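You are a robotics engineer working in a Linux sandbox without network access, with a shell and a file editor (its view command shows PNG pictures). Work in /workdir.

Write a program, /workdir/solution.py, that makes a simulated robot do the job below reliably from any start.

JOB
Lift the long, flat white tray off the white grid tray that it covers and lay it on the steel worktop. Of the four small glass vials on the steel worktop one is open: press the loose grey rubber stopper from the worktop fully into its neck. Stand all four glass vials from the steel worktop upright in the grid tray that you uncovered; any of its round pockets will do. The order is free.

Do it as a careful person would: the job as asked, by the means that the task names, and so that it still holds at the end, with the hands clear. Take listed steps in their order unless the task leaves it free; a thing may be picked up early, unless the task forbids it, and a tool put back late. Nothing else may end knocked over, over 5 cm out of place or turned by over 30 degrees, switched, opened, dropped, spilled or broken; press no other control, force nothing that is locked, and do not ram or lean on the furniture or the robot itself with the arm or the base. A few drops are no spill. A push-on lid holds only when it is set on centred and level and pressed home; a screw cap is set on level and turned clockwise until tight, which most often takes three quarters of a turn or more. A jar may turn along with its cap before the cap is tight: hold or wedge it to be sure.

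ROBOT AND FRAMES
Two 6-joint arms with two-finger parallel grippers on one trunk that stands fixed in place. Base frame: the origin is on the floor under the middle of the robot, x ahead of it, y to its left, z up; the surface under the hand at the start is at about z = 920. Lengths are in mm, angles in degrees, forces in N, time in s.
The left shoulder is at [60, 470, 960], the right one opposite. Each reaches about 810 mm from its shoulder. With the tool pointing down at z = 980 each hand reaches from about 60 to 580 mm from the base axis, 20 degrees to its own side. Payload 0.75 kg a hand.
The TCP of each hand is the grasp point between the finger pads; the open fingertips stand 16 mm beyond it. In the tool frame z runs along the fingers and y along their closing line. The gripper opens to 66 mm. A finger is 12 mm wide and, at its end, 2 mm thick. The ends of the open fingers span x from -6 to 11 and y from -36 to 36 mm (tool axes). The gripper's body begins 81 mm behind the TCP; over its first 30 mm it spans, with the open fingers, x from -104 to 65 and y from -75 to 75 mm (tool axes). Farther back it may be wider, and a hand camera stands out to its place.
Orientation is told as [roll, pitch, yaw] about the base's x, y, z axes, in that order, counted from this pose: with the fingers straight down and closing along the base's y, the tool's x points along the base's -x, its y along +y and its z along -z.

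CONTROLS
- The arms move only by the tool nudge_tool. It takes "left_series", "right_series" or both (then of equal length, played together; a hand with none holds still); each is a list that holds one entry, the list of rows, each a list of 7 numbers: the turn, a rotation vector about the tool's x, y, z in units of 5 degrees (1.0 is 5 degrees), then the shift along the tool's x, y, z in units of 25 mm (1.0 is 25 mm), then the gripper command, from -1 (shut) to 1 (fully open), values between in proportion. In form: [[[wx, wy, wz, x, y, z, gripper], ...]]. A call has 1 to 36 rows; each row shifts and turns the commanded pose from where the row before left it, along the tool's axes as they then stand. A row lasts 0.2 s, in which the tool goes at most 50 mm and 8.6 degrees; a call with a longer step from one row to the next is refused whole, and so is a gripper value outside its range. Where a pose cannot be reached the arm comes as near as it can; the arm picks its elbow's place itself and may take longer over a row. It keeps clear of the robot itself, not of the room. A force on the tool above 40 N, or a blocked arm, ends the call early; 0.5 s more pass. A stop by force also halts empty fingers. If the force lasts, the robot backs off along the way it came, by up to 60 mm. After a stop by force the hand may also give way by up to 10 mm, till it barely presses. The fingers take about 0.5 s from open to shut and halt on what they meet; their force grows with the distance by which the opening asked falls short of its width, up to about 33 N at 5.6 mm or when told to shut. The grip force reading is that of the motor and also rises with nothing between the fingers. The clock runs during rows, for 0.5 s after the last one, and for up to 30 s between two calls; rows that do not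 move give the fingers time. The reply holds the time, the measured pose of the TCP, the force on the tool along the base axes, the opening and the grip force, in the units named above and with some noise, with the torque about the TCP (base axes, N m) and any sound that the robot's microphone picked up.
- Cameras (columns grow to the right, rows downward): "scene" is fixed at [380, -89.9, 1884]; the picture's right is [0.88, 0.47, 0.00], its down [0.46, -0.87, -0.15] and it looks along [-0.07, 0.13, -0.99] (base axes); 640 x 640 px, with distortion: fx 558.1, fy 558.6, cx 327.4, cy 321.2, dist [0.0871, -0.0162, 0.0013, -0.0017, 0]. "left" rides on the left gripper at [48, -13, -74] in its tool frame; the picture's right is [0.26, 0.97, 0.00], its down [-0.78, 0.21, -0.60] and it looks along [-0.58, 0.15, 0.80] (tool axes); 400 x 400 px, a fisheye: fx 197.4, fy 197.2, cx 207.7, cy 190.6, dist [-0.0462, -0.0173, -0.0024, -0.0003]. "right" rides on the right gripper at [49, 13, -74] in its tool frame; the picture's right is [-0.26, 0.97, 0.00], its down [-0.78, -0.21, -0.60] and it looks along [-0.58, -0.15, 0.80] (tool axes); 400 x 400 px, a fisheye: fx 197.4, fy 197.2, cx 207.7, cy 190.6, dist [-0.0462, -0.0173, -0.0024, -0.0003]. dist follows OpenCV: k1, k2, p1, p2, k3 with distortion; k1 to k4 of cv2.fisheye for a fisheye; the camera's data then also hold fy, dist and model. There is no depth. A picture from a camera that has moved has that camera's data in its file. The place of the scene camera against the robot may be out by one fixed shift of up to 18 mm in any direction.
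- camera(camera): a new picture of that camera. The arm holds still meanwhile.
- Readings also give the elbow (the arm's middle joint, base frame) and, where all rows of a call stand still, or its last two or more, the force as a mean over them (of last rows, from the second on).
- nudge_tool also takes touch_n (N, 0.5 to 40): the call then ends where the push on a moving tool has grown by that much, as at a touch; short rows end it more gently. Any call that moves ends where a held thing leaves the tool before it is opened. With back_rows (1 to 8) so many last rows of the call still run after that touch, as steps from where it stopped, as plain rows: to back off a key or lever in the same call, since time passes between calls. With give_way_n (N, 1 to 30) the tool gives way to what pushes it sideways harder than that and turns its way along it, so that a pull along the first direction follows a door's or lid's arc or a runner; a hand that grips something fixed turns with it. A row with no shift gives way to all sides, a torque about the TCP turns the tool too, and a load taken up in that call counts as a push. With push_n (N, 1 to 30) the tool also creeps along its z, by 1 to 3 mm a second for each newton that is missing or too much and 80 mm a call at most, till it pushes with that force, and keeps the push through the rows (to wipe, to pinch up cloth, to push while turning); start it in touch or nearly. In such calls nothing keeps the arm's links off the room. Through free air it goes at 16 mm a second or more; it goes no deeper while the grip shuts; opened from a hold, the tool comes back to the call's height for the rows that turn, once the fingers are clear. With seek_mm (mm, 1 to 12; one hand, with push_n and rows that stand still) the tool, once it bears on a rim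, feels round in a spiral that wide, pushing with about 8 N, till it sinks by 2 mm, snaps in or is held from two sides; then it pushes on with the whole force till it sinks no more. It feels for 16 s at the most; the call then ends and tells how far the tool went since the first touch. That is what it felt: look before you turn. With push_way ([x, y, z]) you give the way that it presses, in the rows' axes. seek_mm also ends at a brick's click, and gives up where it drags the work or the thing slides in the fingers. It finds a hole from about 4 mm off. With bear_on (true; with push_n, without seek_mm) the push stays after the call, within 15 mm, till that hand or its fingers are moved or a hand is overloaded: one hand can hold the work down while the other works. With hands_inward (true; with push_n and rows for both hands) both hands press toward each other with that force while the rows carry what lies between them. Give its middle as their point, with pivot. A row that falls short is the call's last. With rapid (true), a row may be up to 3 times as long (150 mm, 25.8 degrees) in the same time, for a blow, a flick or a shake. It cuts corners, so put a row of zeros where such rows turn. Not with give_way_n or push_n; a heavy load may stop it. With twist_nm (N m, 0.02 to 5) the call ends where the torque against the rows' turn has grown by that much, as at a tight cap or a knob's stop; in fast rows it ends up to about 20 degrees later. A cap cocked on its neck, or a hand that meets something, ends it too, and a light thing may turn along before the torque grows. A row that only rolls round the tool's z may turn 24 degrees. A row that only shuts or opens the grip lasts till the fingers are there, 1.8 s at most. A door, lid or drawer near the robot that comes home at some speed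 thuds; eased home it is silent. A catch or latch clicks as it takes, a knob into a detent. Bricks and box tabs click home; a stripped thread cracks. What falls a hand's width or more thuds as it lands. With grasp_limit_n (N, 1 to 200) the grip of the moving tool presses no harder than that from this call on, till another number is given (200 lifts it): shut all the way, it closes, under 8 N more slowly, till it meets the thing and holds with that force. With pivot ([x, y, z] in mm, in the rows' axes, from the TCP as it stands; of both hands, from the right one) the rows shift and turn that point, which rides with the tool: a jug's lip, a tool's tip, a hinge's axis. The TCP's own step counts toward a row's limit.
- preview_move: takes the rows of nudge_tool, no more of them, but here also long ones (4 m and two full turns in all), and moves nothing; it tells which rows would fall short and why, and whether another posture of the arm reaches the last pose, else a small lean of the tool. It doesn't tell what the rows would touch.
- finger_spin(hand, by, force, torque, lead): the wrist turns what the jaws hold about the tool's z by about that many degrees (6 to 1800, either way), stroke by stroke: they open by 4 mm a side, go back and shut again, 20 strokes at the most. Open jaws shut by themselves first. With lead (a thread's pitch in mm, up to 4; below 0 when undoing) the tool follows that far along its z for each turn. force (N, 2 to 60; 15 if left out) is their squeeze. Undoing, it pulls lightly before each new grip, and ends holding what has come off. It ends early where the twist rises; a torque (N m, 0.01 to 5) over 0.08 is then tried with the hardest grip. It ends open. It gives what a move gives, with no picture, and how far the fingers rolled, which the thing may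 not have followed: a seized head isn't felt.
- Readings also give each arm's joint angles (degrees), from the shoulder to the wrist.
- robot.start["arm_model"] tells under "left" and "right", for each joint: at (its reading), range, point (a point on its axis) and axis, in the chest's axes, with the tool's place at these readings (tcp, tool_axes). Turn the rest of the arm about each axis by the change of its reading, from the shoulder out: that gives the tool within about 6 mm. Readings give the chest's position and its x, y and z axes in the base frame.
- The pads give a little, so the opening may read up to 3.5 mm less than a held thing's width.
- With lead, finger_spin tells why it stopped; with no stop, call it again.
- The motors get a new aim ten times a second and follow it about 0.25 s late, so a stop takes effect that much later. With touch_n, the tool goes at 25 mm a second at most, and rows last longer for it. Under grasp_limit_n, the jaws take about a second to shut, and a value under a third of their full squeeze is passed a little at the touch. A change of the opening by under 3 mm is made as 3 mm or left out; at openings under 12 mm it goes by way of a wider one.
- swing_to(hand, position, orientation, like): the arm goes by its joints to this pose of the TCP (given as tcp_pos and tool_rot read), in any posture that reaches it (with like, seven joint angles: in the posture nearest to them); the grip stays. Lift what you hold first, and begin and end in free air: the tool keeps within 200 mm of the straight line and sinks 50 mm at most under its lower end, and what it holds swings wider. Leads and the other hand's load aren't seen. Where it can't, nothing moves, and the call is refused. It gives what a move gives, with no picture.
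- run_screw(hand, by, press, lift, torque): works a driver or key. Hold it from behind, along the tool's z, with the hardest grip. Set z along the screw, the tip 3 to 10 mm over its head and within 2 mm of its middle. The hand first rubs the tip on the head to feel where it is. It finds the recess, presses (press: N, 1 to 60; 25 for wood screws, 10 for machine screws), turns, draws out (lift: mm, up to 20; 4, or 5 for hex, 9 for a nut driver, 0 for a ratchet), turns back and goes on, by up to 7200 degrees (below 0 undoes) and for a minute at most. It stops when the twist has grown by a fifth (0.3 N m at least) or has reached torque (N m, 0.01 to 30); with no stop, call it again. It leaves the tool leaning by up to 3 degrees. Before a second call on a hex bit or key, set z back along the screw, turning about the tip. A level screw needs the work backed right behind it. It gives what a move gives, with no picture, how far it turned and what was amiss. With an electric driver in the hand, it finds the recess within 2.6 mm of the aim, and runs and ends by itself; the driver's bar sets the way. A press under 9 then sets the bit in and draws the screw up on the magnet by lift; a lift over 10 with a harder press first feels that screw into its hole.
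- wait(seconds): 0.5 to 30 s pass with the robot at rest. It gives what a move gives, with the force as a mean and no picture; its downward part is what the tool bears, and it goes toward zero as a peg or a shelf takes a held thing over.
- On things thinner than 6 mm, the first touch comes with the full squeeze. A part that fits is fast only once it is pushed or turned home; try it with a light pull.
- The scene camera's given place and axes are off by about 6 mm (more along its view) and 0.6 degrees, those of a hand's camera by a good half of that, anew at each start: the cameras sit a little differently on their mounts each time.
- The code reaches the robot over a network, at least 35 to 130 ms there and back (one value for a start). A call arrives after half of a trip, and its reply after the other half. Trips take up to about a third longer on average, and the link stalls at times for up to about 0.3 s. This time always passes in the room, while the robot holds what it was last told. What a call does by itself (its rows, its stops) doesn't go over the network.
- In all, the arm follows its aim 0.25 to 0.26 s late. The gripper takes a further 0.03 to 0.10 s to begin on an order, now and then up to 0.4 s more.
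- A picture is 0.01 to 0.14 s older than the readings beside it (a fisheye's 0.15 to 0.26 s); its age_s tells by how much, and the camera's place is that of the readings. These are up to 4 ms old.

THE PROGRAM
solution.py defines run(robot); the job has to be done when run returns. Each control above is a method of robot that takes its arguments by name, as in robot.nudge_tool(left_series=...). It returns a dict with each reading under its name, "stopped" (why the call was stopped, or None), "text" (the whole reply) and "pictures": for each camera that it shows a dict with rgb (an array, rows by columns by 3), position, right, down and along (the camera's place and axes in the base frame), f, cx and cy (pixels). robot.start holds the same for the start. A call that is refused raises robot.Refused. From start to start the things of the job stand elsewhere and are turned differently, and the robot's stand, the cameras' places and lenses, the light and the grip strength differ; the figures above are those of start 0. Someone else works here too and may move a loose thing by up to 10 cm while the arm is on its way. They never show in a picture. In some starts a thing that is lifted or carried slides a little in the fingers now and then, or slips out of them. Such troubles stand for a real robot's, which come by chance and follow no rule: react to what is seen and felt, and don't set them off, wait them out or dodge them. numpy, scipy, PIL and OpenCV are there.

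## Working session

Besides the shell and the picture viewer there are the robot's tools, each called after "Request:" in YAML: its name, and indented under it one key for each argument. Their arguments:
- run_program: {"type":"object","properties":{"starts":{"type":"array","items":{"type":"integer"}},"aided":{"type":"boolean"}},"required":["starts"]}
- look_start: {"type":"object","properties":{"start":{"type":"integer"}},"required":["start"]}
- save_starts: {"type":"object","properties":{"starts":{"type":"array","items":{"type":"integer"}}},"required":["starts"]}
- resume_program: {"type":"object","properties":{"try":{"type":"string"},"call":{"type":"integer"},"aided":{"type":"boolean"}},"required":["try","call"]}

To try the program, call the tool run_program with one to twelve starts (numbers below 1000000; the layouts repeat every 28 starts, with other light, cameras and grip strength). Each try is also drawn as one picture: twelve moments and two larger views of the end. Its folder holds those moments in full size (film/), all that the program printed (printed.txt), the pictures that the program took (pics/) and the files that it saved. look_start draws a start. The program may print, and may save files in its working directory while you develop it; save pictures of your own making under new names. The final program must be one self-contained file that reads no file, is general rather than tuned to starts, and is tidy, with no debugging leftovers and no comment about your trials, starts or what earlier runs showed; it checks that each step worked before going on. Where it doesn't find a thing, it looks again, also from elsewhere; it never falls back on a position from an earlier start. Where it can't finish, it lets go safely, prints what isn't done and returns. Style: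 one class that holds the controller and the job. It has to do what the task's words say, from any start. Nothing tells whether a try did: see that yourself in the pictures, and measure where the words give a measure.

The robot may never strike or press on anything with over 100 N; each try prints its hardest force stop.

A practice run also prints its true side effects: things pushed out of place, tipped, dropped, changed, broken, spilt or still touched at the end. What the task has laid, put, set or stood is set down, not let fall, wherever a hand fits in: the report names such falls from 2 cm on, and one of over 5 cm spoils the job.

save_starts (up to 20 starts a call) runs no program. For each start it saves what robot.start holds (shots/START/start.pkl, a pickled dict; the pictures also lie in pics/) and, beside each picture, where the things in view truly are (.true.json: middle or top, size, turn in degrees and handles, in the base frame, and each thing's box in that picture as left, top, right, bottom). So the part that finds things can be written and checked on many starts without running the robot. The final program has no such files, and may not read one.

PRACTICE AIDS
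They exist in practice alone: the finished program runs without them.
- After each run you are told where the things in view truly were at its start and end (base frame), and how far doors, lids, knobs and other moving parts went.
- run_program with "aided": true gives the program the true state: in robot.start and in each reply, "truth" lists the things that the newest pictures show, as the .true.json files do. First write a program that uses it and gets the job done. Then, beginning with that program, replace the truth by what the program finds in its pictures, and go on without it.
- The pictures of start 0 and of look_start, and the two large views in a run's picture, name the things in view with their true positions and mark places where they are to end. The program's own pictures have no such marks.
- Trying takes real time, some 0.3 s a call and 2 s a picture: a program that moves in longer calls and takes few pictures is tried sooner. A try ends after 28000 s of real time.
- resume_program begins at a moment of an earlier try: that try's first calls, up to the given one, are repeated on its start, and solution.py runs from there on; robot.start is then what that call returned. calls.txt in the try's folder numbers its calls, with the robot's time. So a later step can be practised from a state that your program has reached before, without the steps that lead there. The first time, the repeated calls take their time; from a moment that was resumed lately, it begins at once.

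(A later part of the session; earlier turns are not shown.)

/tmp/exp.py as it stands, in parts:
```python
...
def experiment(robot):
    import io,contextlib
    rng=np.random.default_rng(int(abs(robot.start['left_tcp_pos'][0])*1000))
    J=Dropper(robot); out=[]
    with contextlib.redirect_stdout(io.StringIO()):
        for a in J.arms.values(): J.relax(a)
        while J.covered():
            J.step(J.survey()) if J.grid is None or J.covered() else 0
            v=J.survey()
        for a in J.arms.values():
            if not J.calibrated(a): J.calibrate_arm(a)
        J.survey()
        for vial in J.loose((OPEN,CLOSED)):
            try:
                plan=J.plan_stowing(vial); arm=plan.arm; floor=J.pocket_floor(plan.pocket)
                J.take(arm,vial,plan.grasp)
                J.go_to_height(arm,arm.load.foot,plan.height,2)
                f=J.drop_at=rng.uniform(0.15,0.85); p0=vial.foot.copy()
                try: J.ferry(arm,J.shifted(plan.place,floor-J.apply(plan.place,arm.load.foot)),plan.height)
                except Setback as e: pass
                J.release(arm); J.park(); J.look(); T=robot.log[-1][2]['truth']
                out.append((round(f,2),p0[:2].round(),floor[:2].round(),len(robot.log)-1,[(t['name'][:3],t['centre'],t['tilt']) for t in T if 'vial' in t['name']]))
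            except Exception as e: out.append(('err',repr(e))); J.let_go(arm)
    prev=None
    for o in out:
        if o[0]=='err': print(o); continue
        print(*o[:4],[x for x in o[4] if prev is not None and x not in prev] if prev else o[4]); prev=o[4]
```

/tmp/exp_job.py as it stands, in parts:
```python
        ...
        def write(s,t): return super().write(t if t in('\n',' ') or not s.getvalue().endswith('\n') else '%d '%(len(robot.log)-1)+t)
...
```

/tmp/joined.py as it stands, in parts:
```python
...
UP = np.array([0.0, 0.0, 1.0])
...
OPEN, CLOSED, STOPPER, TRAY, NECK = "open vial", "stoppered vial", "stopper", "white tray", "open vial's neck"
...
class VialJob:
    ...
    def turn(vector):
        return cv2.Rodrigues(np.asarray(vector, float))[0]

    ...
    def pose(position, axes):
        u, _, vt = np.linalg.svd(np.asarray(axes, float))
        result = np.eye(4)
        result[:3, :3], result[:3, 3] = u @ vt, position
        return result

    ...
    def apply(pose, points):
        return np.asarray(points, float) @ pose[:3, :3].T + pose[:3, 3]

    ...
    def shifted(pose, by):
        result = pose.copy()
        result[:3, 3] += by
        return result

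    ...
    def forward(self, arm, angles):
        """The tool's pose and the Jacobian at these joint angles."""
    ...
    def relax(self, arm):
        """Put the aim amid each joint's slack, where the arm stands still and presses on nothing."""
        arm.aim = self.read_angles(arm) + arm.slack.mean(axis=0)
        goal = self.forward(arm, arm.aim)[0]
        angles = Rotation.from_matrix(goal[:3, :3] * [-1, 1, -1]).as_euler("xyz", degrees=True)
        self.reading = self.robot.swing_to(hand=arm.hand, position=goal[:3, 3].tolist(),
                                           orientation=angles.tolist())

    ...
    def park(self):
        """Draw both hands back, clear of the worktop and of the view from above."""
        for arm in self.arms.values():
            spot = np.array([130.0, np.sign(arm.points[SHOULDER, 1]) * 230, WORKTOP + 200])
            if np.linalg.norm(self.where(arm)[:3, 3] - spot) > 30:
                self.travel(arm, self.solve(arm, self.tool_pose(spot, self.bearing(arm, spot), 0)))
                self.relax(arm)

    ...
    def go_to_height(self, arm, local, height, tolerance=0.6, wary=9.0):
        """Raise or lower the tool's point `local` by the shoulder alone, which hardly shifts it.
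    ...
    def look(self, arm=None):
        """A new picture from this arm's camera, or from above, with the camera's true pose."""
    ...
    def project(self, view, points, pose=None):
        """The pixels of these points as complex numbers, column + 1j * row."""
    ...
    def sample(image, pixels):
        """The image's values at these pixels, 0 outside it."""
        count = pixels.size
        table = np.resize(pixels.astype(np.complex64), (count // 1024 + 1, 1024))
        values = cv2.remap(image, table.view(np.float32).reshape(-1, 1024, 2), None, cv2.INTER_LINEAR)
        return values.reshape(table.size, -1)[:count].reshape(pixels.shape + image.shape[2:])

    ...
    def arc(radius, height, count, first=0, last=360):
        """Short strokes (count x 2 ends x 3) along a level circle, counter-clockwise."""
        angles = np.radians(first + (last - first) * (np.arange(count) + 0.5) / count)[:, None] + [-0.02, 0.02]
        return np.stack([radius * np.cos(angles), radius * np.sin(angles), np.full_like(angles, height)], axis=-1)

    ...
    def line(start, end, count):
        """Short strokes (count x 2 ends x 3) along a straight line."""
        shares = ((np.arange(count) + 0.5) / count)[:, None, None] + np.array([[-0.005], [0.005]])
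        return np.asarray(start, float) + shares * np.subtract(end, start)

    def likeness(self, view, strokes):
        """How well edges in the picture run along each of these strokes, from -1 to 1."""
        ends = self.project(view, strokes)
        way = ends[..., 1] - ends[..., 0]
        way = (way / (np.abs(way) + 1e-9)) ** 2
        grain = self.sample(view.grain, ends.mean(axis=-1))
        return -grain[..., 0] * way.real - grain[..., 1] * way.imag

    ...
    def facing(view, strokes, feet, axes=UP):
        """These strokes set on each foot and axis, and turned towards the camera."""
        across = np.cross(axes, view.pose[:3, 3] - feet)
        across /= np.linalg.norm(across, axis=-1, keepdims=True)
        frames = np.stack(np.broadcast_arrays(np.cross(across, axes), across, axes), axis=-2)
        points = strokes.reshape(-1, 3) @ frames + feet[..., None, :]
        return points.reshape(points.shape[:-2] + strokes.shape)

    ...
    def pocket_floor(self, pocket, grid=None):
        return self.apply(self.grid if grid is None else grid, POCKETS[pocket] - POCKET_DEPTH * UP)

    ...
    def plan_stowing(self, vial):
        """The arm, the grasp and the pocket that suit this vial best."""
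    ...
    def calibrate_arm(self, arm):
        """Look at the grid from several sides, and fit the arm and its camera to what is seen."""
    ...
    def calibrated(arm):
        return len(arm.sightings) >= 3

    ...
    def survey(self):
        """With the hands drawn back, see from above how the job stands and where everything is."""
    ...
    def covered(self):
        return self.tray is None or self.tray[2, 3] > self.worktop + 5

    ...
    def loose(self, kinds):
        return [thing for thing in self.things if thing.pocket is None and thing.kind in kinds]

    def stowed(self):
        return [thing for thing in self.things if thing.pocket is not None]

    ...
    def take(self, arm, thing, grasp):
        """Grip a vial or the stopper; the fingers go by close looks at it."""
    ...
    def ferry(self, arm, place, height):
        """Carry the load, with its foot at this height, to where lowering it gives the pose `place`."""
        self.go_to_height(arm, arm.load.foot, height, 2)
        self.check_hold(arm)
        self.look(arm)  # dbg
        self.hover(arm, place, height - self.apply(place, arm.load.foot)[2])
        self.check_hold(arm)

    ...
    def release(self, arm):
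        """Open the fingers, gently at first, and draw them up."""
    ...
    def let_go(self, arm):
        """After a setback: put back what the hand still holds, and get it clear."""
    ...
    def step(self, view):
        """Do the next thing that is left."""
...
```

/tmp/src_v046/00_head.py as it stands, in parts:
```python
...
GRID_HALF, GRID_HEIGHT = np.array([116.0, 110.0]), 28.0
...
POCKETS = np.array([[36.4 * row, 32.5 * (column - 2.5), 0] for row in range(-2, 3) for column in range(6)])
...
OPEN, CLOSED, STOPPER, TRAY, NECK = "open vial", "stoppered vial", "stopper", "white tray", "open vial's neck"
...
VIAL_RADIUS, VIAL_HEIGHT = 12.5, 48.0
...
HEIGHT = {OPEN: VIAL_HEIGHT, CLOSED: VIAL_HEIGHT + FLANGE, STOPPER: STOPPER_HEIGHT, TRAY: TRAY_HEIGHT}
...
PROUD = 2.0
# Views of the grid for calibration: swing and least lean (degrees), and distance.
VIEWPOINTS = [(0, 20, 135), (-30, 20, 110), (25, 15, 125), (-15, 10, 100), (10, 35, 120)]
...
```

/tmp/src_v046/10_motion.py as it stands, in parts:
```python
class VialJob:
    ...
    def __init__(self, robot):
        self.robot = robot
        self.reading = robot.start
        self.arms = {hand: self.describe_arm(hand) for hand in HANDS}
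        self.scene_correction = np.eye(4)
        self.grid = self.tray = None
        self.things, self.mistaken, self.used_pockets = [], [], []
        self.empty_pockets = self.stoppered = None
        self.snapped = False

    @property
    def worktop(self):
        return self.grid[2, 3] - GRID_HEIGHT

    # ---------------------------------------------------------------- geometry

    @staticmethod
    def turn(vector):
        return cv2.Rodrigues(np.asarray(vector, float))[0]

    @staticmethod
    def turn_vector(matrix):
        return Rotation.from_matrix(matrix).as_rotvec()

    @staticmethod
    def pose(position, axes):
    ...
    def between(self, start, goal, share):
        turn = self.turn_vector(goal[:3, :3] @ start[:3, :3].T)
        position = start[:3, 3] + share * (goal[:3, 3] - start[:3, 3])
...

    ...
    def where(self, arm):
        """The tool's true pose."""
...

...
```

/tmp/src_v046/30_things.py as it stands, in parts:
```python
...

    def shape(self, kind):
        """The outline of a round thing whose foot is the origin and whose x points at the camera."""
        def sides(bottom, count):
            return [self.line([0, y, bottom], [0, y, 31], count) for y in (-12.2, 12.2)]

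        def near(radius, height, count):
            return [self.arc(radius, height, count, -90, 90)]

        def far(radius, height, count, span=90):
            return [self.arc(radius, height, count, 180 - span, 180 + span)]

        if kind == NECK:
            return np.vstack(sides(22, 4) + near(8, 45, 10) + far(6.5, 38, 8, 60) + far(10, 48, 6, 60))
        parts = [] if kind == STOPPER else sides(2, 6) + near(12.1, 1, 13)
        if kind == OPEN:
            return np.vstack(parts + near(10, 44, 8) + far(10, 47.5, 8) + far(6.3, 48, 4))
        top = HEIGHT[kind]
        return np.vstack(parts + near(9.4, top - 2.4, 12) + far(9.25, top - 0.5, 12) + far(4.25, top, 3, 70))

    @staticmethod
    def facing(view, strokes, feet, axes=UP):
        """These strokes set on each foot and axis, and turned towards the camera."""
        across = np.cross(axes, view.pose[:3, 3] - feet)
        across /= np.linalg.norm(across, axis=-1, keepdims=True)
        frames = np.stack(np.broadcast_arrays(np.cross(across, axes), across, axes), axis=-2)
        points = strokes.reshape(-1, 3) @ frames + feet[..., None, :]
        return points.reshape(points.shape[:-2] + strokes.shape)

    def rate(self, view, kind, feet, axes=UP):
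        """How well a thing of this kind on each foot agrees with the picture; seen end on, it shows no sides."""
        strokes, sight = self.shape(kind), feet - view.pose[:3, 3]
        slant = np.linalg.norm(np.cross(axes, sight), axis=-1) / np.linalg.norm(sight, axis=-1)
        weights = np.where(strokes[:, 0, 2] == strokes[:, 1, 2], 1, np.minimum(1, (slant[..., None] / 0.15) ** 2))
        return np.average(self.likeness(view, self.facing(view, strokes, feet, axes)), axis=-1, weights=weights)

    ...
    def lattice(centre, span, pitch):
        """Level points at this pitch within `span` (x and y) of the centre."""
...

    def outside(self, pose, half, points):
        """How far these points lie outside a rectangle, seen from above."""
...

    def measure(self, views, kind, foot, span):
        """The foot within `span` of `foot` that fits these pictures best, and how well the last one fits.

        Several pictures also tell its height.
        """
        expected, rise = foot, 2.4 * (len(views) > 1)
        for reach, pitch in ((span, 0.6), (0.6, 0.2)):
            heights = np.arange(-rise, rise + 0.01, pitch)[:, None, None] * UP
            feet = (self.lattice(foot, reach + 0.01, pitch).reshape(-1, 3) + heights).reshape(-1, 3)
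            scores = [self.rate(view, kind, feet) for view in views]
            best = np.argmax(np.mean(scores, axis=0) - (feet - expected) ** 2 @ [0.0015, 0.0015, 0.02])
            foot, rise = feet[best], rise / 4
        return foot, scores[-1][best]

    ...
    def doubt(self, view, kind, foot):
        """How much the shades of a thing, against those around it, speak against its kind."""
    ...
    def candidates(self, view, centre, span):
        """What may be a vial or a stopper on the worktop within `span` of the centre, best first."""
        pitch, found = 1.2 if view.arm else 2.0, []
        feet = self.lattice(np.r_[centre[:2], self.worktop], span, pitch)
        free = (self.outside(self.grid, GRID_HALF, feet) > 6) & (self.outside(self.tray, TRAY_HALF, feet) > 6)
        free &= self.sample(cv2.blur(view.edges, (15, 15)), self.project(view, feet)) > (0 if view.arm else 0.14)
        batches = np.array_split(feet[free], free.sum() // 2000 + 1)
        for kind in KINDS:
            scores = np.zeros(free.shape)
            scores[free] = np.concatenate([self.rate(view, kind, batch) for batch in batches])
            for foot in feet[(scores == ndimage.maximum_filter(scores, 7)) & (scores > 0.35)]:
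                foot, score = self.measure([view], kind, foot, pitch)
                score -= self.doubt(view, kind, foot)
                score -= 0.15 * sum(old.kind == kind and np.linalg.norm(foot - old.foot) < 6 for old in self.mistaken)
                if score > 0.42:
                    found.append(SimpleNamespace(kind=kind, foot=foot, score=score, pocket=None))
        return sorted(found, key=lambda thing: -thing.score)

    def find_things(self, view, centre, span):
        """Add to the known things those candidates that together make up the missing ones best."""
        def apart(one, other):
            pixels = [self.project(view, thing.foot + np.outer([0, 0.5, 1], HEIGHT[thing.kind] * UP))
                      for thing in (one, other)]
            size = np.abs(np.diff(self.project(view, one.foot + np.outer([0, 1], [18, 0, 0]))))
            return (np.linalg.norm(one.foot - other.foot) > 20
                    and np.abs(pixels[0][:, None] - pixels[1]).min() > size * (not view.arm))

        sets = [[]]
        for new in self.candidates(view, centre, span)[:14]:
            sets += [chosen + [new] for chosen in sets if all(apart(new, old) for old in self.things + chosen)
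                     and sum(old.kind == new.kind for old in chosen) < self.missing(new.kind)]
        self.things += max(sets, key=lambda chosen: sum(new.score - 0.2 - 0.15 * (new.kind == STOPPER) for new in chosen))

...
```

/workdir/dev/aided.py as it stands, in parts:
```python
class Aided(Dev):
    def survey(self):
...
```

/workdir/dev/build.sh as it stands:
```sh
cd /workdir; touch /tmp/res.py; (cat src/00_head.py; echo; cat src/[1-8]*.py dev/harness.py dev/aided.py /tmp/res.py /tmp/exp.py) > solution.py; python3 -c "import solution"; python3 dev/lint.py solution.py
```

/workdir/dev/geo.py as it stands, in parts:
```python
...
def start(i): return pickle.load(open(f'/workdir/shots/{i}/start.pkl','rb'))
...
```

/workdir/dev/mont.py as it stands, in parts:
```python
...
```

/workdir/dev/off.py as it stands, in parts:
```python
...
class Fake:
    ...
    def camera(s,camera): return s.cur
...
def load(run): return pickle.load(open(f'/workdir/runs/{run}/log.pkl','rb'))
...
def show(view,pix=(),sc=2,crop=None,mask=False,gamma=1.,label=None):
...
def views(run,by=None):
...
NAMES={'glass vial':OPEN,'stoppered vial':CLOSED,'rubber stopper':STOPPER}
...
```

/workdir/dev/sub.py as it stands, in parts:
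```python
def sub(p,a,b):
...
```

```bash
cd /workdir; cat > /tmp/exp_drop.py <<'E'
class Dropper(Aided):
    drop_at=None
    def send(self,arm,aims,grips=None,**o):
        if self.drop_at is not None and len(aims)>8:
            feet=np.array([self.apply(self.forward(arm,q)[0],arm.load.foot) for q in aims])
            d=np.linalg.norm((feet-feet[-1])[:,:2],axis=1)
            k=min(int(np.argmax(d<=self.drop_at)),len(aims)-2); self.drop_at=None
            grips=[arm.opening]*k+[28.]*(len(aims)-k)
        return super().send(arm,aims,grips,**o)
def experiment(robot):
    import io,contextlib
    rng=np.random.default_rng(int(abs(robot.start['left_tcp_pos'][0])*1000))
    J=Dropper(robot); out=[]
    with contextlib.redirect_stdout(io.StringIO()):
        for a in J.arms.values(): J.relax(a)
        v=J.survey()
        while J.covered():
            try: J.step(v)
            except Setback: [J.let_go(a) for a in J.arms.values()]
            v=J.survey()
        for a in J.arms.values():
            if not J.calibrated(a): J.calibrate_arm(a)
        J.survey()
        for vial,f in zip(J.loose((OPEN,CLOSED)),rng.permutation([0.01,rng.uniform(2,10),rng.uniform(10,25),rng.uniform(25,45)])):
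            try:
                plan=J.plan_stowing(vial); arm=plan.arm; floor=J.pocket_floor(plan.pocket); J.used_pockets.append(plan.pocket)
                J.take(arm,vial,plan.grasp)
                J.go_to_height(arm,arm.load.foot,plan.height,2)
                J.drop_at=f; p0=vial.foot.copy()
                try: J.ferry(arm,J.shifted(plan.place,floor-J.apply(plan.place,arm.load.foot)),plan.height)
                except Setback as e: pass
                vial.foot=floor
                J.release(arm); J.park(); J.look(); T=robot.log[-1][2]['truth']
                out.append((round(f),floor[:2].round(),len(robot.log)-1,[(t['name'][:3],t['centre'],t['tilt']) for t in T if 'vial' in t['name'] and t['centre'][2]!=944]))
            except Exception as e: out.append(('err',repr(e))); J.let_go(arm)
    prev=[]
    for o in out:
        if o[0]=='err': print(o); continue
        print(*o[:3],[x for x in o[3] if x not in prev]); prev=o[3]
E
cp /tmp/exp_drop.py /tmp/exp.py; : > /tmp/res.py; sh dev/build.sh
```

```text
(no output)
```

Request:
run_program:
  starts: [1,5,10,16,23]
  aided: true

```text
start 1: the program ran to its end; ended at 352 s after 214 calls; force stops 0; side effects: none; picture: runs/049_start1/film.png
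truly, at the start (base frame, mm): flat white tray middle [430.0, 50.0, 957.0], turned -90.0 degrees; steel worktop top [426.0, 197.0, 920.0], turned -90.0 degrees; glass vial middle [434.0, -293.0, 944.0], turned 72.0 degrees; side grid tray middle [430.0, 50.0, 934.0], turned -90.0 degrees; stoppered vial middle [530.0, 250.0, 944.0], turned -90.0 degrees; stoppered vial middle [520.0, -150.0, 944.0], turned -90.0 degrees; stoppered vial middle [360.0, -250.0, 944.0], turned -90.0 degrees; rubber stopper middle [330.0, -150.0, 925.0], turned -90.0 degrees; rubber stopper middle [360.0, -250.0, 966.0], turned -90.0 degrees; rubber stopper middle [520.0, -150.0, 966.0], turned -90.0 degrees; rubber stopper middle [530.0, 250.0, 966.0], turned -90.0 degrees
truly, at the end (base frame, mm): flat white tray middle [358.0, 369.0, 929.0], turned -90.0 degrees; steel worktop top [426.0, 197.0, 920.0], turned -90.0 degrees; glass vial middle [490.0, -56.0, 972.0], turned 97.0 degrees; side grid tray middle [430.0, 50.0, 934.0], turned -90.0 degrees; stoppered vial middle [467.0, 131.0, 956.0], turned -110.0 degrees; stoppered vial middle [430.0, -32.0, 956.0], turned -70.0 degrees; stoppered vial middle [357.0, -31.0, 956.0], turned -76.0 degrees; rubber stopper middle [330.0, -150.0, 925.0], turned -90.0 degrees; rubber stopper middle [357.0, -31.0, 978.0], turned -76.0 degrees; rubber stopper middle [467.0, 131.0, 978.0], turned -110.0 degrees; rubber stopper middle [430.0, -32.0, 978.0], turned -70.0 degrees
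truly, parts that move: lane stop peg slides from 0 (shut) to 25 (open) mm: 0 at the start, 0 to 0 on the way, 0 at the end; infeed switch turns from 0 (shut) to 60 (open) degrees: 0 at the start, 0 to 0 on the way, 0 at the end
30 [ 460.  131.] 123 [('sto', [467.0, 131.0, 956.0], 0)]
0 [350. -32.] 155 [('sto', [357.0, -31.0, 956.0], 0)]
9 [423. -32.] 181 [('sto', [430.0, -32.0, 956.0], 0)]
20 [496. -32.] 214 [('gla', [490.0, -56.0, 972.0], 0)]

start 5: the program ran to its end; ended at 367 s after 217 calls; force stops 0; side effects: out vial tipped; spare vial tipped; sample vial tipped; spare vial was dropped, not set down; picture: runs/049_start5/film.png
truly, at the start (base frame, mm): flat white tray middle [430.0, 50.0, 957.0], turned -90.0 degrees; steel worktop top [427.0, 197.0, 920.0], turned -90.0 degrees; glass vial middle [317.0, -113.0, 944.0], turned 100.0 degrees; side grid tray middle [430.0, 50.0, 934.0], turned -90.0 degrees; stoppered vial middle [530.0, 250.0, 944.0], turned -90.0 degrees; stoppered vial middle [520.0, -150.0, 944.0], turned -90.0 degrees; stoppered vial middle [360.0, -250.0, 944.0], turned -90.0 degrees; rubber stopper middle [360.0, -250.0, 966.0], turned -90.0 degrees; rubber stopper middle [330.0, -150.0, 925.0], turned -90.0 degrees; rubber stopper middle [520.0, -150.0, 966.0], turned -90.0 degrees; rubber stopper middle [530.0, 250.0, 966.0], turned -90.0 degrees
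truly, at the end (base frame, mm): flat white tray middle [369.0, 430.0, 929.0], turned -90.0 degrees; steel worktop top [427.0, 197.0, 920.0], turned -90.0 degrees; glass vial middle [300.0, -118.0, 931.0], turned 3.0 degrees; side grid tray middle [430.0, 50.0, 934.0], turned -90.0 degrees; stoppered vial middle [430.0, 131.0, 956.0], turned -112.0 degrees; stoppered vial middle [523.0, -102.0, 931.0], turned -45.0 degrees; stoppered vial middle [429.0, -78.0, 931.0], turned -172.0 degrees; rubber stopper middle [329.0, -155.0, 925.0], turned -94.0 degrees; rubber stopper middle [430.0, 131.0, 978.0], turned -112.0 degrees; rubber stopper middle [438.0, -99.0, 930.0], turned -172.0 degrees
truly, parts that move: lane stop peg slides from 0 (shut) to 25 (open) mm: 0 at the start, 0 to 0 on the way, 0 at the end
0 [ 434.  129.] 135 [('sto', [430.0, 131.0, 956.0], 0)]
17 [358. -32.] 161 [('gla', [300.0, -118.0, 931.0], 95)]
7 [431. -34.] 189 [('sto', [429.0, -78.0, 931.0], 93)]
42 [504. -35.] 217 [('sto', [523.0, -102.0, 931.0], 93)]

start 10: the program ran to its end; ended at 352 s after 205 calls; force stops 0; side effects: sample vial tipped; picture: runs/049_start10/film.png
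truly, at the start (base frame, mm): flat white tray middle [430.0, -50.0, 957.0], turned -90.0 degrees; steel worktop top [426.0, 97.0, 920.0], turned -90.0 degrees; glass vial middle [438.0, -255.0, 944.0], turned -97.0 degrees; side grid tray middle [430.0, -50.0, 934.0], turned -90.0 degrees; stoppered vial middle [530.0, 150.0, 944.0], turned -90.0 degrees; stoppered vial middle [520.0, -250.0, 944.0], turned -90.0 degrees; stoppered vial middle [360.0, -350.0, 944.0], turned -90.0 degrees; rubber stopper middle [360.0, -350.0, 966.0], turned -90.0 degrees; rubber stopper middle [330.0, -250.0, 925.0], turned -90.0 degrees; rubber stopper middle [520.0, -250.0, 966.0], turned -90.0 degrees; rubber stopper middle [530.0, 150.0, 966.0], turned -90.0 degrees
truly, at the end (base frame, mm): flat white tray middle [359.0, 271.0, 929.0], turned -90.0 degrees; steel worktop top [426.0, 97.0, 920.0], turned -90.0 degrees; glass vial middle [429.0, -130.0, 956.0], turned -97.0 degrees; side grid tray middle [430.0, -50.0, 934.0], turned -90.0 degrees; stoppered vial middle [393.0, 31.0, 956.0], turned -117.0 degrees; stoppered vial middle [499.0, -139.0, 972.0], turned -75.0 degrees; stoppered vial middle [362.0, -122.0, 960.0], turned -57.0 degrees; rubber stopper middle [330.0, -250.0, 925.0], turned -90.0 degrees; rubber stopper middle [370.0, -108.0, 976.0], turned -57.0 degrees; rubber stopper middle [393.0, 31.0, 978.0], turned -117.0 degrees; rubber stopper middle [501.0, -136.0, 994.0], turned -75.0 degrees
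truly, parts that move: lane stop peg slides from 0 (shut) to 25 (open) mm: 0 at the start, 0 to 0 on the way, 0 at the end; main switch turns from 0 (shut) to 60 (open) degrees: 60 at the start, 60 to 60 on the way, 60 at the end
13 [ 391.   31.] 122 [('sto', [393.0, 31.0, 956.0], 0)]
2 [ 354. -132.] 151 [('sto', [362.0, -122.0, 960.0], 45)]
0 [ 427. -132.] 178 [('gla', [429.0, -130.0, 956.0], 0)]
44 [ 500. -132.] 205 [('sto', [499.0, -139.0, 972.0], 9)]

start 16: the program ran to its end; ended at 358 s after 211 calls; force stops 0; side effects: out vial tipped; spare vial tipped; sample vial tipped; spare vial was dropped, not set down; out vial was dropped, not set down; glass vial was let fall 4 cm into its place; picture: runs/049_start16/film.png
truly, at the start (base frame, mm): flat white tray middle [430.0, 50.0, 957.0], turned -90.0 degrees; steel worktop top [426.0, 197.0, 920.0], turned -90.0 degrees; glass vial middle [437.0, -150.0, 944.0], turned 46.0 degrees; side grid tray middle [430.0, 50.0, 934.0], turned -90.0 degrees; stoppered vial middle [530.0, 250.0, 944.0], turned -90.0 degrees; stoppered vial middle [520.0, -150.0, 944.0], turned -90.0 degrees; stoppered vial middle [360.0, -250.0, 944.0], turned -90.0 degrees; rubber stopper middle [330.0, -150.0, 925.0], turned -90.0 degrees; rubber stopper middle [360.0, -250.0, 966.0], turned -90.0 degrees; rubber stopper middle [520.0, -150.0, 966.0], turned -90.0 degrees; rubber stopper middle [530.0, 250.0, 966.0], turned -90.0 degrees
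truly, at the end (base frame, mm): flat white tray middle [360.0, 370.0, 929.0], turned -90.0 degrees; steel worktop top [426.0, 197.0, 920.0], turned -90.0 degrees; glass vial middle [473.0, -106.0, 931.0], turned -176.0 degrees; side grid tray middle [430.0, 50.0, 934.0], turned -90.0 degrees; stoppered vial middle [515.0, 216.0, 931.0], turned 69.0 degrees; stoppered vial middle [431.0, -31.0, 956.0], turned -78.0 degrees; stoppered vial middle [359.0, -15.0, 958.0], turned -1.0 degrees; rubber stopper middle [330.0, -150.0, 925.0], turned -90.0 degrees; rubber stopper middle [363.0, 7.0, 957.0], turned -1.0 degrees; rubber stopper middle [431.0, -31.0, 978.0], turned -78.0 degrees
truly, parts that move: lane stop peg slides from 0 (shut) to 25 (open) mm: 0 at the start, 0 to 0 on the way, 0 at the end
32 [ 461.  132.] 122 [('sto', [515.0, 216.0, 931.0], 94)]
5 [351. -31.] 152 [('sto', [359.0, -15.0, 958.0], 94)]
0 [424. -31.] 183 [('sto', [431.0, -31.0, 956.0], 0)]
21 [497. -31.] 211 [('gla', [473.0, -106.0, 931.0], 94)]

start 23: the program ran to its end; ended at 349 s after 207 calls; force stops 0; side effects: out vial tipped; spare vial tipped; picture: runs/049_start23/film.png
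truly, at the start (base frame, mm): flat white tray middle [430.0, 100.0, 957.0], turned -90.0 degrees; steel worktop top [426.0, 247.0, 920.0], turned -90.0 degrees; glass vial middle [381.0, -109.0, 944.0], turned -166.0 degrees; side grid tray middle [430.0, 100.0, 934.0], turned -90.0 degrees; stoppered vial middle [530.0, 300.0, 944.0], turned -90.0 degrees; stoppered vial middle [520.0, -100.0, 944.0], turned -90.0 degrees; stoppered vial middle [360.0, -200.0, 944.0], turned -90.0 degrees; rubber stopper middle [330.0, -100.0, 925.0], turned -90.0 degrees; rubber stopper middle [360.0, -200.0, 966.0], turned -90.0 degrees; rubber stopper middle [520.0, -100.0, 966.0], turned -90.0 degrees; rubber stopper middle [530.0, 300.0, 966.0], turned -90.0 degrees
truly, at the end (base frame, mm): flat white tray middle [363.0, 481.0, 929.0], turned -90.0 degrees; steel worktop top [426.0, 247.0, 920.0], turned -90.0 degrees; glass vial middle [356.0, 32.0, 959.0], turned -167.0 degrees; side grid tray middle [430.0, 100.0, 934.0], turned -90.0 degrees; stoppered vial middle [502.0, 181.0, 956.0], turned -65.0 degrees; stoppered vial middle [521.0, -37.0, 931.0], turned -72.0 degrees; stoppered vial middle [431.0, 19.0, 956.0], turned -78.0 degrees; rubber stopper middle [330.0, -100.0, 925.0], turned -90.0 degrees; rubber stopper middle [431.0, 19.0, 978.0], turned -78.0 degrees; rubber stopper middle [502.0, 181.0, 978.0], turned -65.0 degrees; steel dish middle [330.0, -560.0, 929.0], turned -90.0 degrees
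truly, parts that move: lane stop peg slides from 0 (shut) to 25 (open) mm: 0 at the start, 0 to 0 on the way, 0 at the end
8 [ 351.   18.] 125 [('gla', [356.0, 32.0, 959.0], 73)]
10 [ 499.  179.] 151 [('sto', [502.0, 181.0, 956.0], 0)]
0 [ 424.   17.] 177 [('sto', [431.0, 19.0, 956.0], 0)]
36 [ 497.   16.] 207 [('sto', [521.0, -37.0, 931.0], 93)]
```

```bash
cd /workdir; cat > /tmp/a.py <<'E'
exec(open('dev/off.py').read())
D=[]
for run in sorted(os.listdir('runs')):
    if run[:3] not in ('048','049'): continue
    seen=[]
    for i,J,v,o in views(run):
        if v.arm or o['by'][-1]!='experiment': continue
        T=o['truth']
        for t in T:
            if 'vial' in t['name'] and t['centre'][2]!=944 and t['centre'] not in seen:
                seen.append(t['centre']); D.append((run,i,t,show(v,crop=np.r_[(lambda p:[p.real-25,p.imag-25,p.real+25,p.imag+25])(J.project(v,np.array(t['centre'])))],sc=3.2,label='%s %d %d'%(t['name'][:3],t['centre'][2],t['tilt']))))
print(len(D))
ims=[cv2.resize(d[3],(160,160)) for d in D]
while len(ims)%9: ims.append(ims[0]*0)
cv2.imwrite('v/a.png',np.vstack([np.hstack(ims[i:i+9]) for i in range(0,len(ims),9)]))
E
python3 /tmp/a.py
```

```text
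41
```

View /workdir/v/a.png

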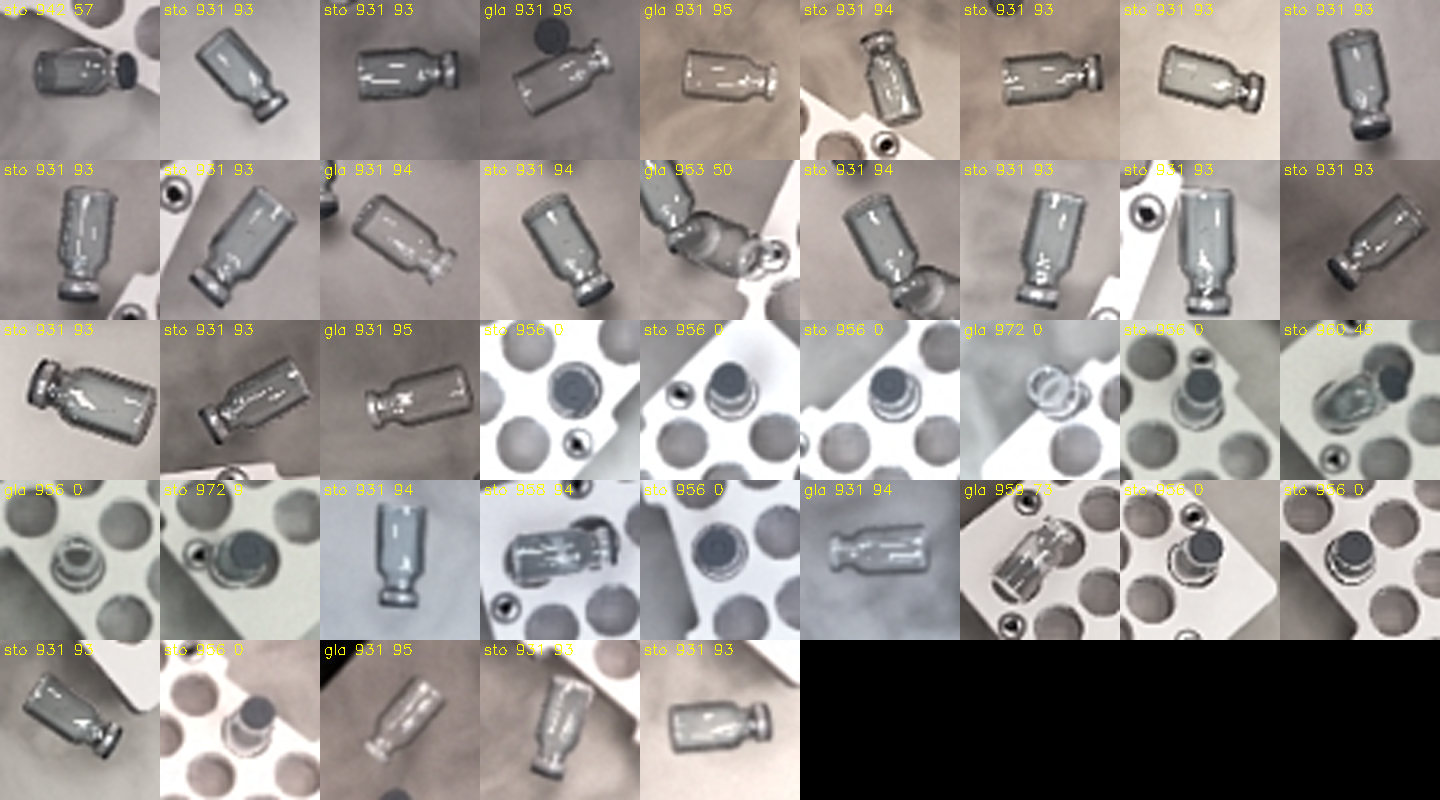

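```bash
cd /workdir; cat > dev/ds_fall.py <<'E'
exec(open('/workdir/dev/off.py').read())
def falls():
    for run in sorted(os.listdir('/workdir/runs')):
        if run[:3] not in ('048','049') or run=='048_start15': continue
        seen=[]; ref=None; prev=None
        for i,J,v,o in views(run):
            if v.arm: continue
            T=o['truth']
            if ref is None and [t for t in T if 'white' in t['name']][0]['centre'][2]<932: ref=v; v.grid=J.grid
            if o['by'][-1]!='experiment': continue
            for t in T:
                if 'vial' in t['name'] and t['centre'][2]!=944 and t['centre'] not in seen:
                    seen.append(t['centre']); c=np.array(t['centre']); axis=None
                    for s in T:
                        d=np.array(s.get('centre',[0,0,0]))-c
                        if s['name']=='rubber stopper' and t['name'][0]=='s' and 20<np.linalg.norm(d)<24 and s['tilt']==t['tilt']: axis=d/np.linalg.norm(d)
                    yield SimpleNamespace(run=run,i=i,J=J,v=v,ref=ref,prev=prev or ref,t=t,c=c,axis=axis,kind=NAMES[t['name']],T=T)
            prev=v; v.grid=J.grid
E
cat > /tmp/a.py <<'E'
exec(open('/workdir/dev/ds_fall.py').read())
acc=[];gr=[]
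for f in falls():
    if f.axis is None or f.t['tilt']<90 or f.c[2]>935: continue
    J,v=f.J,f.v
    y,z=np.meshgrid(np.arange(-18,18.1,.25),np.arange(-6,58,.25),indexing='ij')
    P=np.stack([0*y,y,z],-1)
    W=J.facing(v,P,f.c-24*f.axis,f.axis)
    im=J.sample(v.gray,J.project(v,W)); acc.append(im/np.median(im[:8])); gr.append(J.sample(v.edges,J.project(v,W)))
print(len(acc))
a=np.clip(np.mean(acc,0)*150,0,255).astype(np.uint8); b=np.clip(np.mean(gr,0)*255,0,255).astype(np.uint8)
im=cv2.cvtColor(cv2.resize(np.vstack([a,b]),None,fx=2.5,fy=2.5,interpolation=cv2.INTER_CUBIC),8)
for z in range(0,56,5): cv2.line(im,(int((z+6)*10),0),(int((z+6)*10),12),(0,0,255)); cv2.putText(im,str(z),(int((z+6)*10)-6,24),0,.4,(0,0,255))
for y in range(-15,16,5): cv2.line(im,(0,int((y+18)*10)),(12,int((y+18)*10)),(0,0,255))
cv2.imwrite('v/a.png',im)
E
python3 /tmp/a.py
```

```text
15
```

View /workdir/v/a.png

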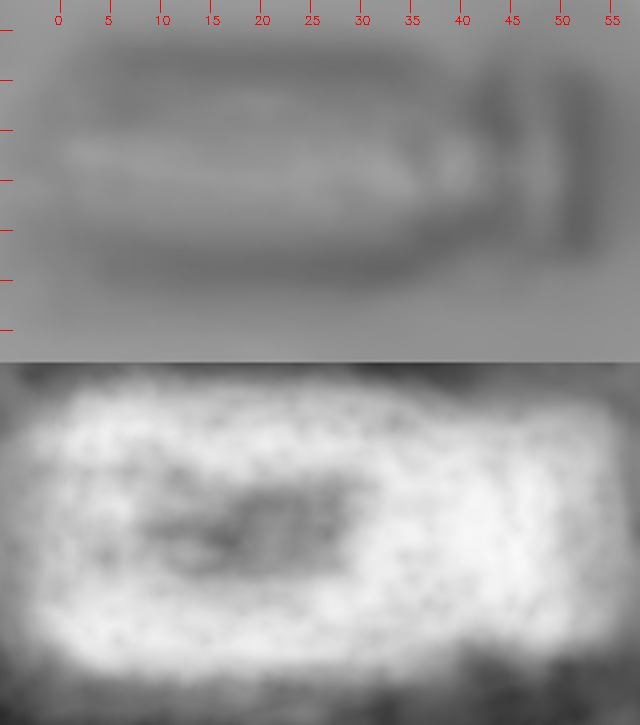

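```bash
cd /workdir; python3 - <<'E'
s=open('dev/ds_fall.py').read()
s=s.replace("                    yield Simple","""                    g=[s for s in T if 'grid' in s['name']][0]; M=J.grid@np.linalg.inv(J.pose(np.array(g['centre'])+[0,0,14],J.turn(np.radians(g['yaw']+90)*UP)))
                    c=J.apply(M,c); axis=None if axis is None else M[:3,:3]@axis
                    yield Simple""")
open('dev/ds_fall.py','w').write(s)
E
sed -i "s/f.c\[2\]>935/f.t['centre'][2]>935/" /tmp/a.py; python3 /tmp/a.py
```

```text
15
```

View /workdir/v/a.png

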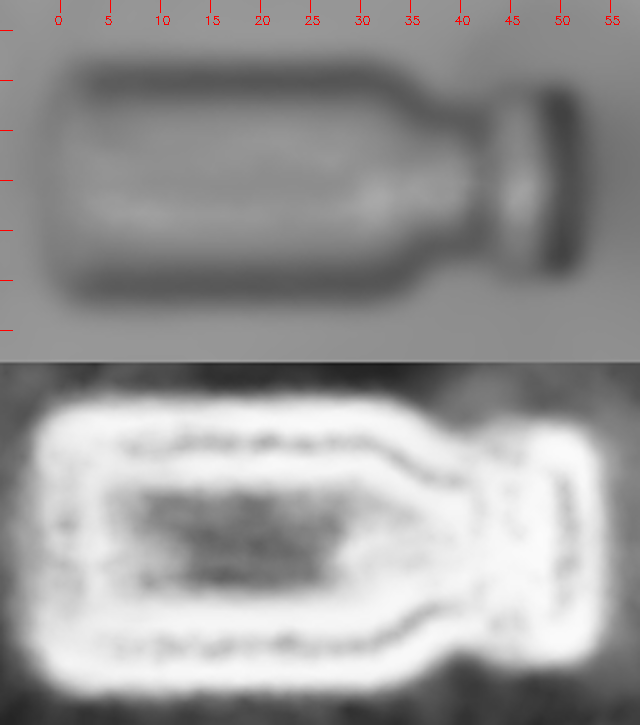

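```bash
cd /workdir; cat > /tmp/e.py <<'E'
exec(open('dev/sub.py').read())
sub('00_head.py','''# Views of the grid''','''# How a dropped vial comes to rest: its tilt, its middle's height, and between what distances outside the grid.
RESTS = [(93, 11, 10, 300), (57, 22, 0, 16), (93, 39, -120, 0), (70, 39, -120, 0), (45, 40, -120, 0), (0, 52, -120, 0)]
# Views of the grid''')
sub('10_motion.py','''        self.empty_pockets = self.stoppered = None
        self.snapped = False
''','''        self.bare_view = self.stoppered = None
        self.snapped, self.setbacks = False, 0
''')
between('30_things.py','    def shape(self, kind):','        def near(','''    def shape(self, kind, axis=UP):
        """The outline of a round thing whose foot is the origin and whose x points at the camera."""
        def sides(bottom, count):
            return [self.line([0, y, bottom], [0, y, 31], count) for y in (-12.2, 12.2)]

''') if 0 else None
between('30_things.py','    def shape(self, kind):','    @staticmethod\n    def facing','''    def shape(self, kind, axis=UP):
        """The outline of a round thing whose foot is the origin and whose x points at the camera."""
        def sides(bottom, top, count):
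            return [self.line([0, y * bottom[0], bottom[1]], [0, y * top[0], top[1]], count) for y in (-1, 1)]

        def near(radius, height, count, span=90):
            return [self.arc(radius, height, count, -span, span)]

        def far(radius, height, count, span=90):
            return [self.arc(radius, height, count, 180 - span, 180 + span)]

        if kind == NECK:
            return np.vstack(sides((12.2, 22), (12.2, 31), 4) + near(8, 45, 10)
                             + far(6.5, 38, 8, 60) + far(10, 48, 6, 60))
        top, body = HEIGHT[kind], sides((12.2, 2), (12.2, 31), 6)
        if self.toppled(axis):
            return np.vstack(body + sides((11.8, 33), (8.3, 38), 4) + near(12.1, 0, 4, 50) + far(12.1, 0, 4, 50)
                             + near(9.8, 43, 4, 55) + near(9.5, top, 3, 55) + far(9.5, top, 3, 55))
        parts = [] if kind == STOPPER else body + near(12.1, 1, 13)
        if kind == OPEN:
            return np.vstack(parts + near(10, 44, 8) + far(10, 47.5, 8) + far(6.3, 48, 4))
        return np.vstack(parts + near(9.4, top - 2.4, 12) + far(9.25, top - 0.5, 12) + far(4.25, top, 3, 70))

    @staticmethod
    def toppled(axis):
        return axis[2] < 0.85

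''')
sub('30_things.py','''    def facing(view, strokes, feet, axes=UP):
        """These strokes set on each foot and axis, and turned towards the camera."""
        across = np.cross(axes, view.pose[:3, 3] - feet)
        across /= np.linalg.norm(across, axis=-1, keepdims=True)
        frames = np.stack(np.broadcast_arrays(np.cross(across, axes), across, axes), axis=-2)''','''    def facing(view, strokes, feet, axis=UP):
        """These strokes set on each foot along the axis, and turned towards the camera."""
        across = np.cross(axis, view.pose[:3, 3] - feet)
        across /= np.linalg.norm(across, axis=-1, keepdims=True)
        frames = np.stack(np.broadcast_arrays(np.cross(across, axis), across, axis), axis=-2)''')
between('30_things.py','    def rate(','    @staticmethod\n    def lattice','''    def rate(self, view, kind, feet, axis=UP):
        """How well a thing of this kind on each foot agrees with the picture; seen end on, it shows no sides."""
        strokes, sight = self.shape(kind, axis), feet - view.pose[:3, 3]
        slant = np.linalg.norm(np.cross(axis, sight), axis=-1) / np.linalg.norm(sight, axis=-1)
        weights = np.where(strokes[:, 0, 2] == strokes[:, 1, 2], 1, np.minimum(1, (slant[..., None] / 0.15) ** 2))
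        return np.average(self.likeness(view, self.facing(view, strokes, feet, axis)), axis=-1, weights=weights)

''')
sub('30_things.py','def measure(self, views, kind, foot, span):','def measure(self, views, kind, foot, span, axis=UP):')
sub('30_things.py','[self.rate(view, kind, feet) for view in views]','[self.rate(view, kind, feet, axis) for view in views]')
between('30_things.py','                score -= self.doubt(view, kind, foot)','    def find_things','''                found.append(self.candidate(kind, foot, UP, score - self.doubt(view, kind, foot)))
        return found

    def candidate(self, kind, foot, axis, score):
        """A loose thing; it counts for less each time that one was sought in vain at that place."""
        score -= 0.15 * sum(old.kind == kind and np.linalg.norm(foot - old.foot) < 6 for old in self.mistaken)
        return SimpleNamespace(kind=kind, foot=foot, axis=axis, level=foot[2], score=score, pocket=None)

    def fallen(self, view, kind):
        """The likeliest vial of this kind that lies about or stands on the grid, where the picture has changed."""
        change = cv2.blur(np.abs(np.log((view.gray + 10) / (self.bare_view.gray + 10))), (11, 11))

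        def best(middles, tilt, headings):
            middles = middles[self.sample(change, self.project(view, middles)) > 0.06]
            for vial in self.stowed():
                middles = middles[np.linalg.norm((middles - vial.foot)[:, :2], axis=1) > 22]
            for heading in headings if len(middles) else ():
                axis = Rotation.from_euler("yz", [tilt, heading], degrees=True).apply(UP)
                feet = middles - VIAL_HEIGHT / 2 * axis
                scores = self.rate(view, kind, feet, axis)
                yield self.candidate(kind, feet[scores.argmax()], axis, scores.max())

        fits = list(best(self.pocket_floor(np.arange(len(POCKETS))) + VIAL_HEIGHT / 2 * UP, 0, [0]))
        for tilt, height, nearest, farthest in RESTS:
            middles = self.lattice(np.r_[self.grid[:2, 3], self.worktop + height], (240, 410), 2.0).reshape(-1, 3)
            beyond = self.outside(self.grid, GRID_HALF, middles)
            fits += best(middles[(nearest < beyond) & (beyond < farthest)], tilt, range(0, 360, 8) if tilt else [0])
        return fits

''')
E
python3 /tmp/e.py; cat > /tmp/a.py <<'E'
exec(open('/workdir/dev/ds_fall.py').read())
for f in falls():
    J,v=f.J,f.v; J.bare_view=f.prev; J.things=[]; t0=time.time()
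    fits=sorted(J.fallen(v,f.kind),key=lambda t:-t.score); b=fits[0]
    tl=lambda b:round(np.degrees(np.arccos(b.axis[2])))
    wrong=[x for x in fits if np.linalg.norm(x.foot+24*x.axis-f.c)>15 or x.axis@b.axis<0]
    print(f.run[4:],f.i,f.t['name'][:3],f.t['centre'][2],f.t['tilt'],'->',tl(b),(b.foot+24*b.axis-f.c).round(1),'' if f.axis is None else round(np.degrees(np.arccos(min(1,b.axis@f.axis)))),'%.2f'%b.score,'wrong %.2f'%(wrong[0].score if wrong else 0),'%.1fs'%(time.time()-t0))
E
python3 /tmp/a.py
```

```text
start0 131 sto 942.0 57 -> 93 [ -0.3  -2.  -11. ] 38 0.64 wrong 0.55 0.4s
start0 159 sto 931.0 93 -> 93 [ 1.4  1.8  0. ]  0.69 wrong 0.47 0.2s
start0 186 sto 931.0 93 -> 93 [ 0.4  1.1  0. ] 2 0.60 wrong 0.43 0.2s
start0 214 gla 931.0 95 -> 93 [ 0.5 -0.8  0. ]  0.43 wrong 0.35 0.2s
start12 124 gla 931.0 95 -> 93 [ 1.7 -0.1  0. ]  0.58 wrong 0.41 0.2s
start12 152 sto 931.0 94 -> 93 [-0.6 -0.8  0. ] 1 0.69 wrong 0.47 0.4s
start12 179 sto 931.0 93 -> 93 [ 0.9  0.8  0. ] 1 0.63 wrong 0.41 0.3s
start12 207 sto 931.0 93 -> 93 [ 0.8  0.4  0. ]  0.79 wrong 0.51 0.3s
start20 131 sto 931.0 93 -> 93 [-0.4 -0.1  0. ] 1 0.70 wrong 0.57 0.4s
start20 157 sto 931.0 93 -> 93 [ 0.4  0.1  0. ] 1 0.71 wrong 0.47 0.4s
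start20 188 sto 931.0 93 -> 93 [ 0.7 -0.9  0. ] 2 0.69 wrong 0.40 0.3s
start20 215 gla 931.0 94 -> 93 [ 0.5  1.9  0. ]  0.60 wrong 0.46 0.4s
start3 120 sto 931.0 94 -> 93 [-0.  0.  0.] 1 0.72 wrong 0.51 0.4s
start3 152 gla 953.0 50 -> 93 [-16. -42. -22.]  0.63 wrong 0.63 0.5s
start3 152 sto 931.0 94 -> 93 [-0. -1.  0.] 4 0.65 wrong 0.58 0.5s
start3 179 sto 931.0 93 -> 93 [ 1. -1.  0.] 3 0.61 wrong 0.38 0.3s
start3 202 sto 931.0 93 -> 93 [ 0.  1.  0.] 2 0.68 wrong 0.50 0.3s
start7 128 sto 931.0 93 -> 93 [ 0.  -0.5  0. ] 3 0.66 wrong 0.36 0.4s
start7 157 sto 931.0 93 -> 93 [-0.2 -1.4  0. ] 1 0.82 wrong 0.48 0.2s
start7 186 sto 931.0 93 -> 93 [ 1.2 -0.7  0. ] 1 0.69 wrong 0.45 0.4s
start7 213 gla 931.0 95 -> 93 [-0.4 -0.4  0. ]  0.54 wrong 0.40 0.2s
start1 123 sto 956.0 0 -> 0 [  0.9   1.   16. ] 0 0.76 wrong 0.76 0.3s
start1 155 sto 956.0 0 -> 0 [  3.1   0.9  16. ] 0 0.71 wrong 0.71 0.4s
start1 181 sto 956.0 0 -> 0 [ 0.   0.7  0. ] 0 0.71 wrong 0.71 0.4s
start1 214 gla 972.0 0 -> 0 [-1.9  8.1  0. ]  0.51 wrong 0.40 0.3s
start10 122 sto 956.0 0 -> 0 [ 0.8 -3.1 16. ] 0 0.66 wrong 0.66 0.7s
start10 151 sto 960.0 45 -> 93 [  0.1 -12.1  -1. ] 133 0.62 wrong 0.58 0.7s
start10 178 gla 956.0 0 -> 0 [ 1.2 -2.  16. ]  0.63 wrong 0.63 0.4s
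start10 205 sto 972.0 9 -> 0 [-32.6   7.8 -16. ] 9 0.61 wrong 0.61 0.6s
start16 122 sto 931.0 94 -> 93 [ 0.9  0.   0. ] 1 0.70 wrong 0.42 0.3s
start16 152 sto 958.0 94 -> 93 [-1. -1.  1.] 1 0.60 wrong 0.57 0.6s
start16 183 sto 956.0 0 -> 0 [ 1. -1. 16.] 0 0.81 wrong 0.81 0.4s
start16 211 gla 931.0 94 -> 93 [ 1.1  0.   0. ]  0.53 wrong 0.39 0.2s
start23 125 gla 959.0 73 -> 70 [ 0.6  1.3  0. ]  0.61 wrong 0.50 0.4s
start23 151 sto 956.0 0 -> 0 [-0.7 -4.4 16. ] 0 0.70 wrong 0.70 0.5s
start23 177 sto 956.0 0 -> 0 [-0.3 -3.  16. ] 0 0.70 wrong 0.70 0.4s
start23 207 sto 931.0 93 -> 93 [ 0.2 -0.2  0. ]  0.49 wrong 0.45 0.2s
start5 135 sto 956.0 0 -> 0 [ 0.2 -5.  16. ] 0 0.67 wrong 0.67 0.6s
start5 161 gla 931.0 95 -> 93 [-2.3  1.   0. ]  0.41 wrong 0.40 0.3s
start5 189 sto 931.0 93 -> 93 [-0.1 -0.1  0. ] 4 0.57 wrong 0.45 0.4s
start5 217 sto 931.0 93 -> 93 [ 0.4  2.   0. ]  0.70 wrong 0.51 0.4s
```

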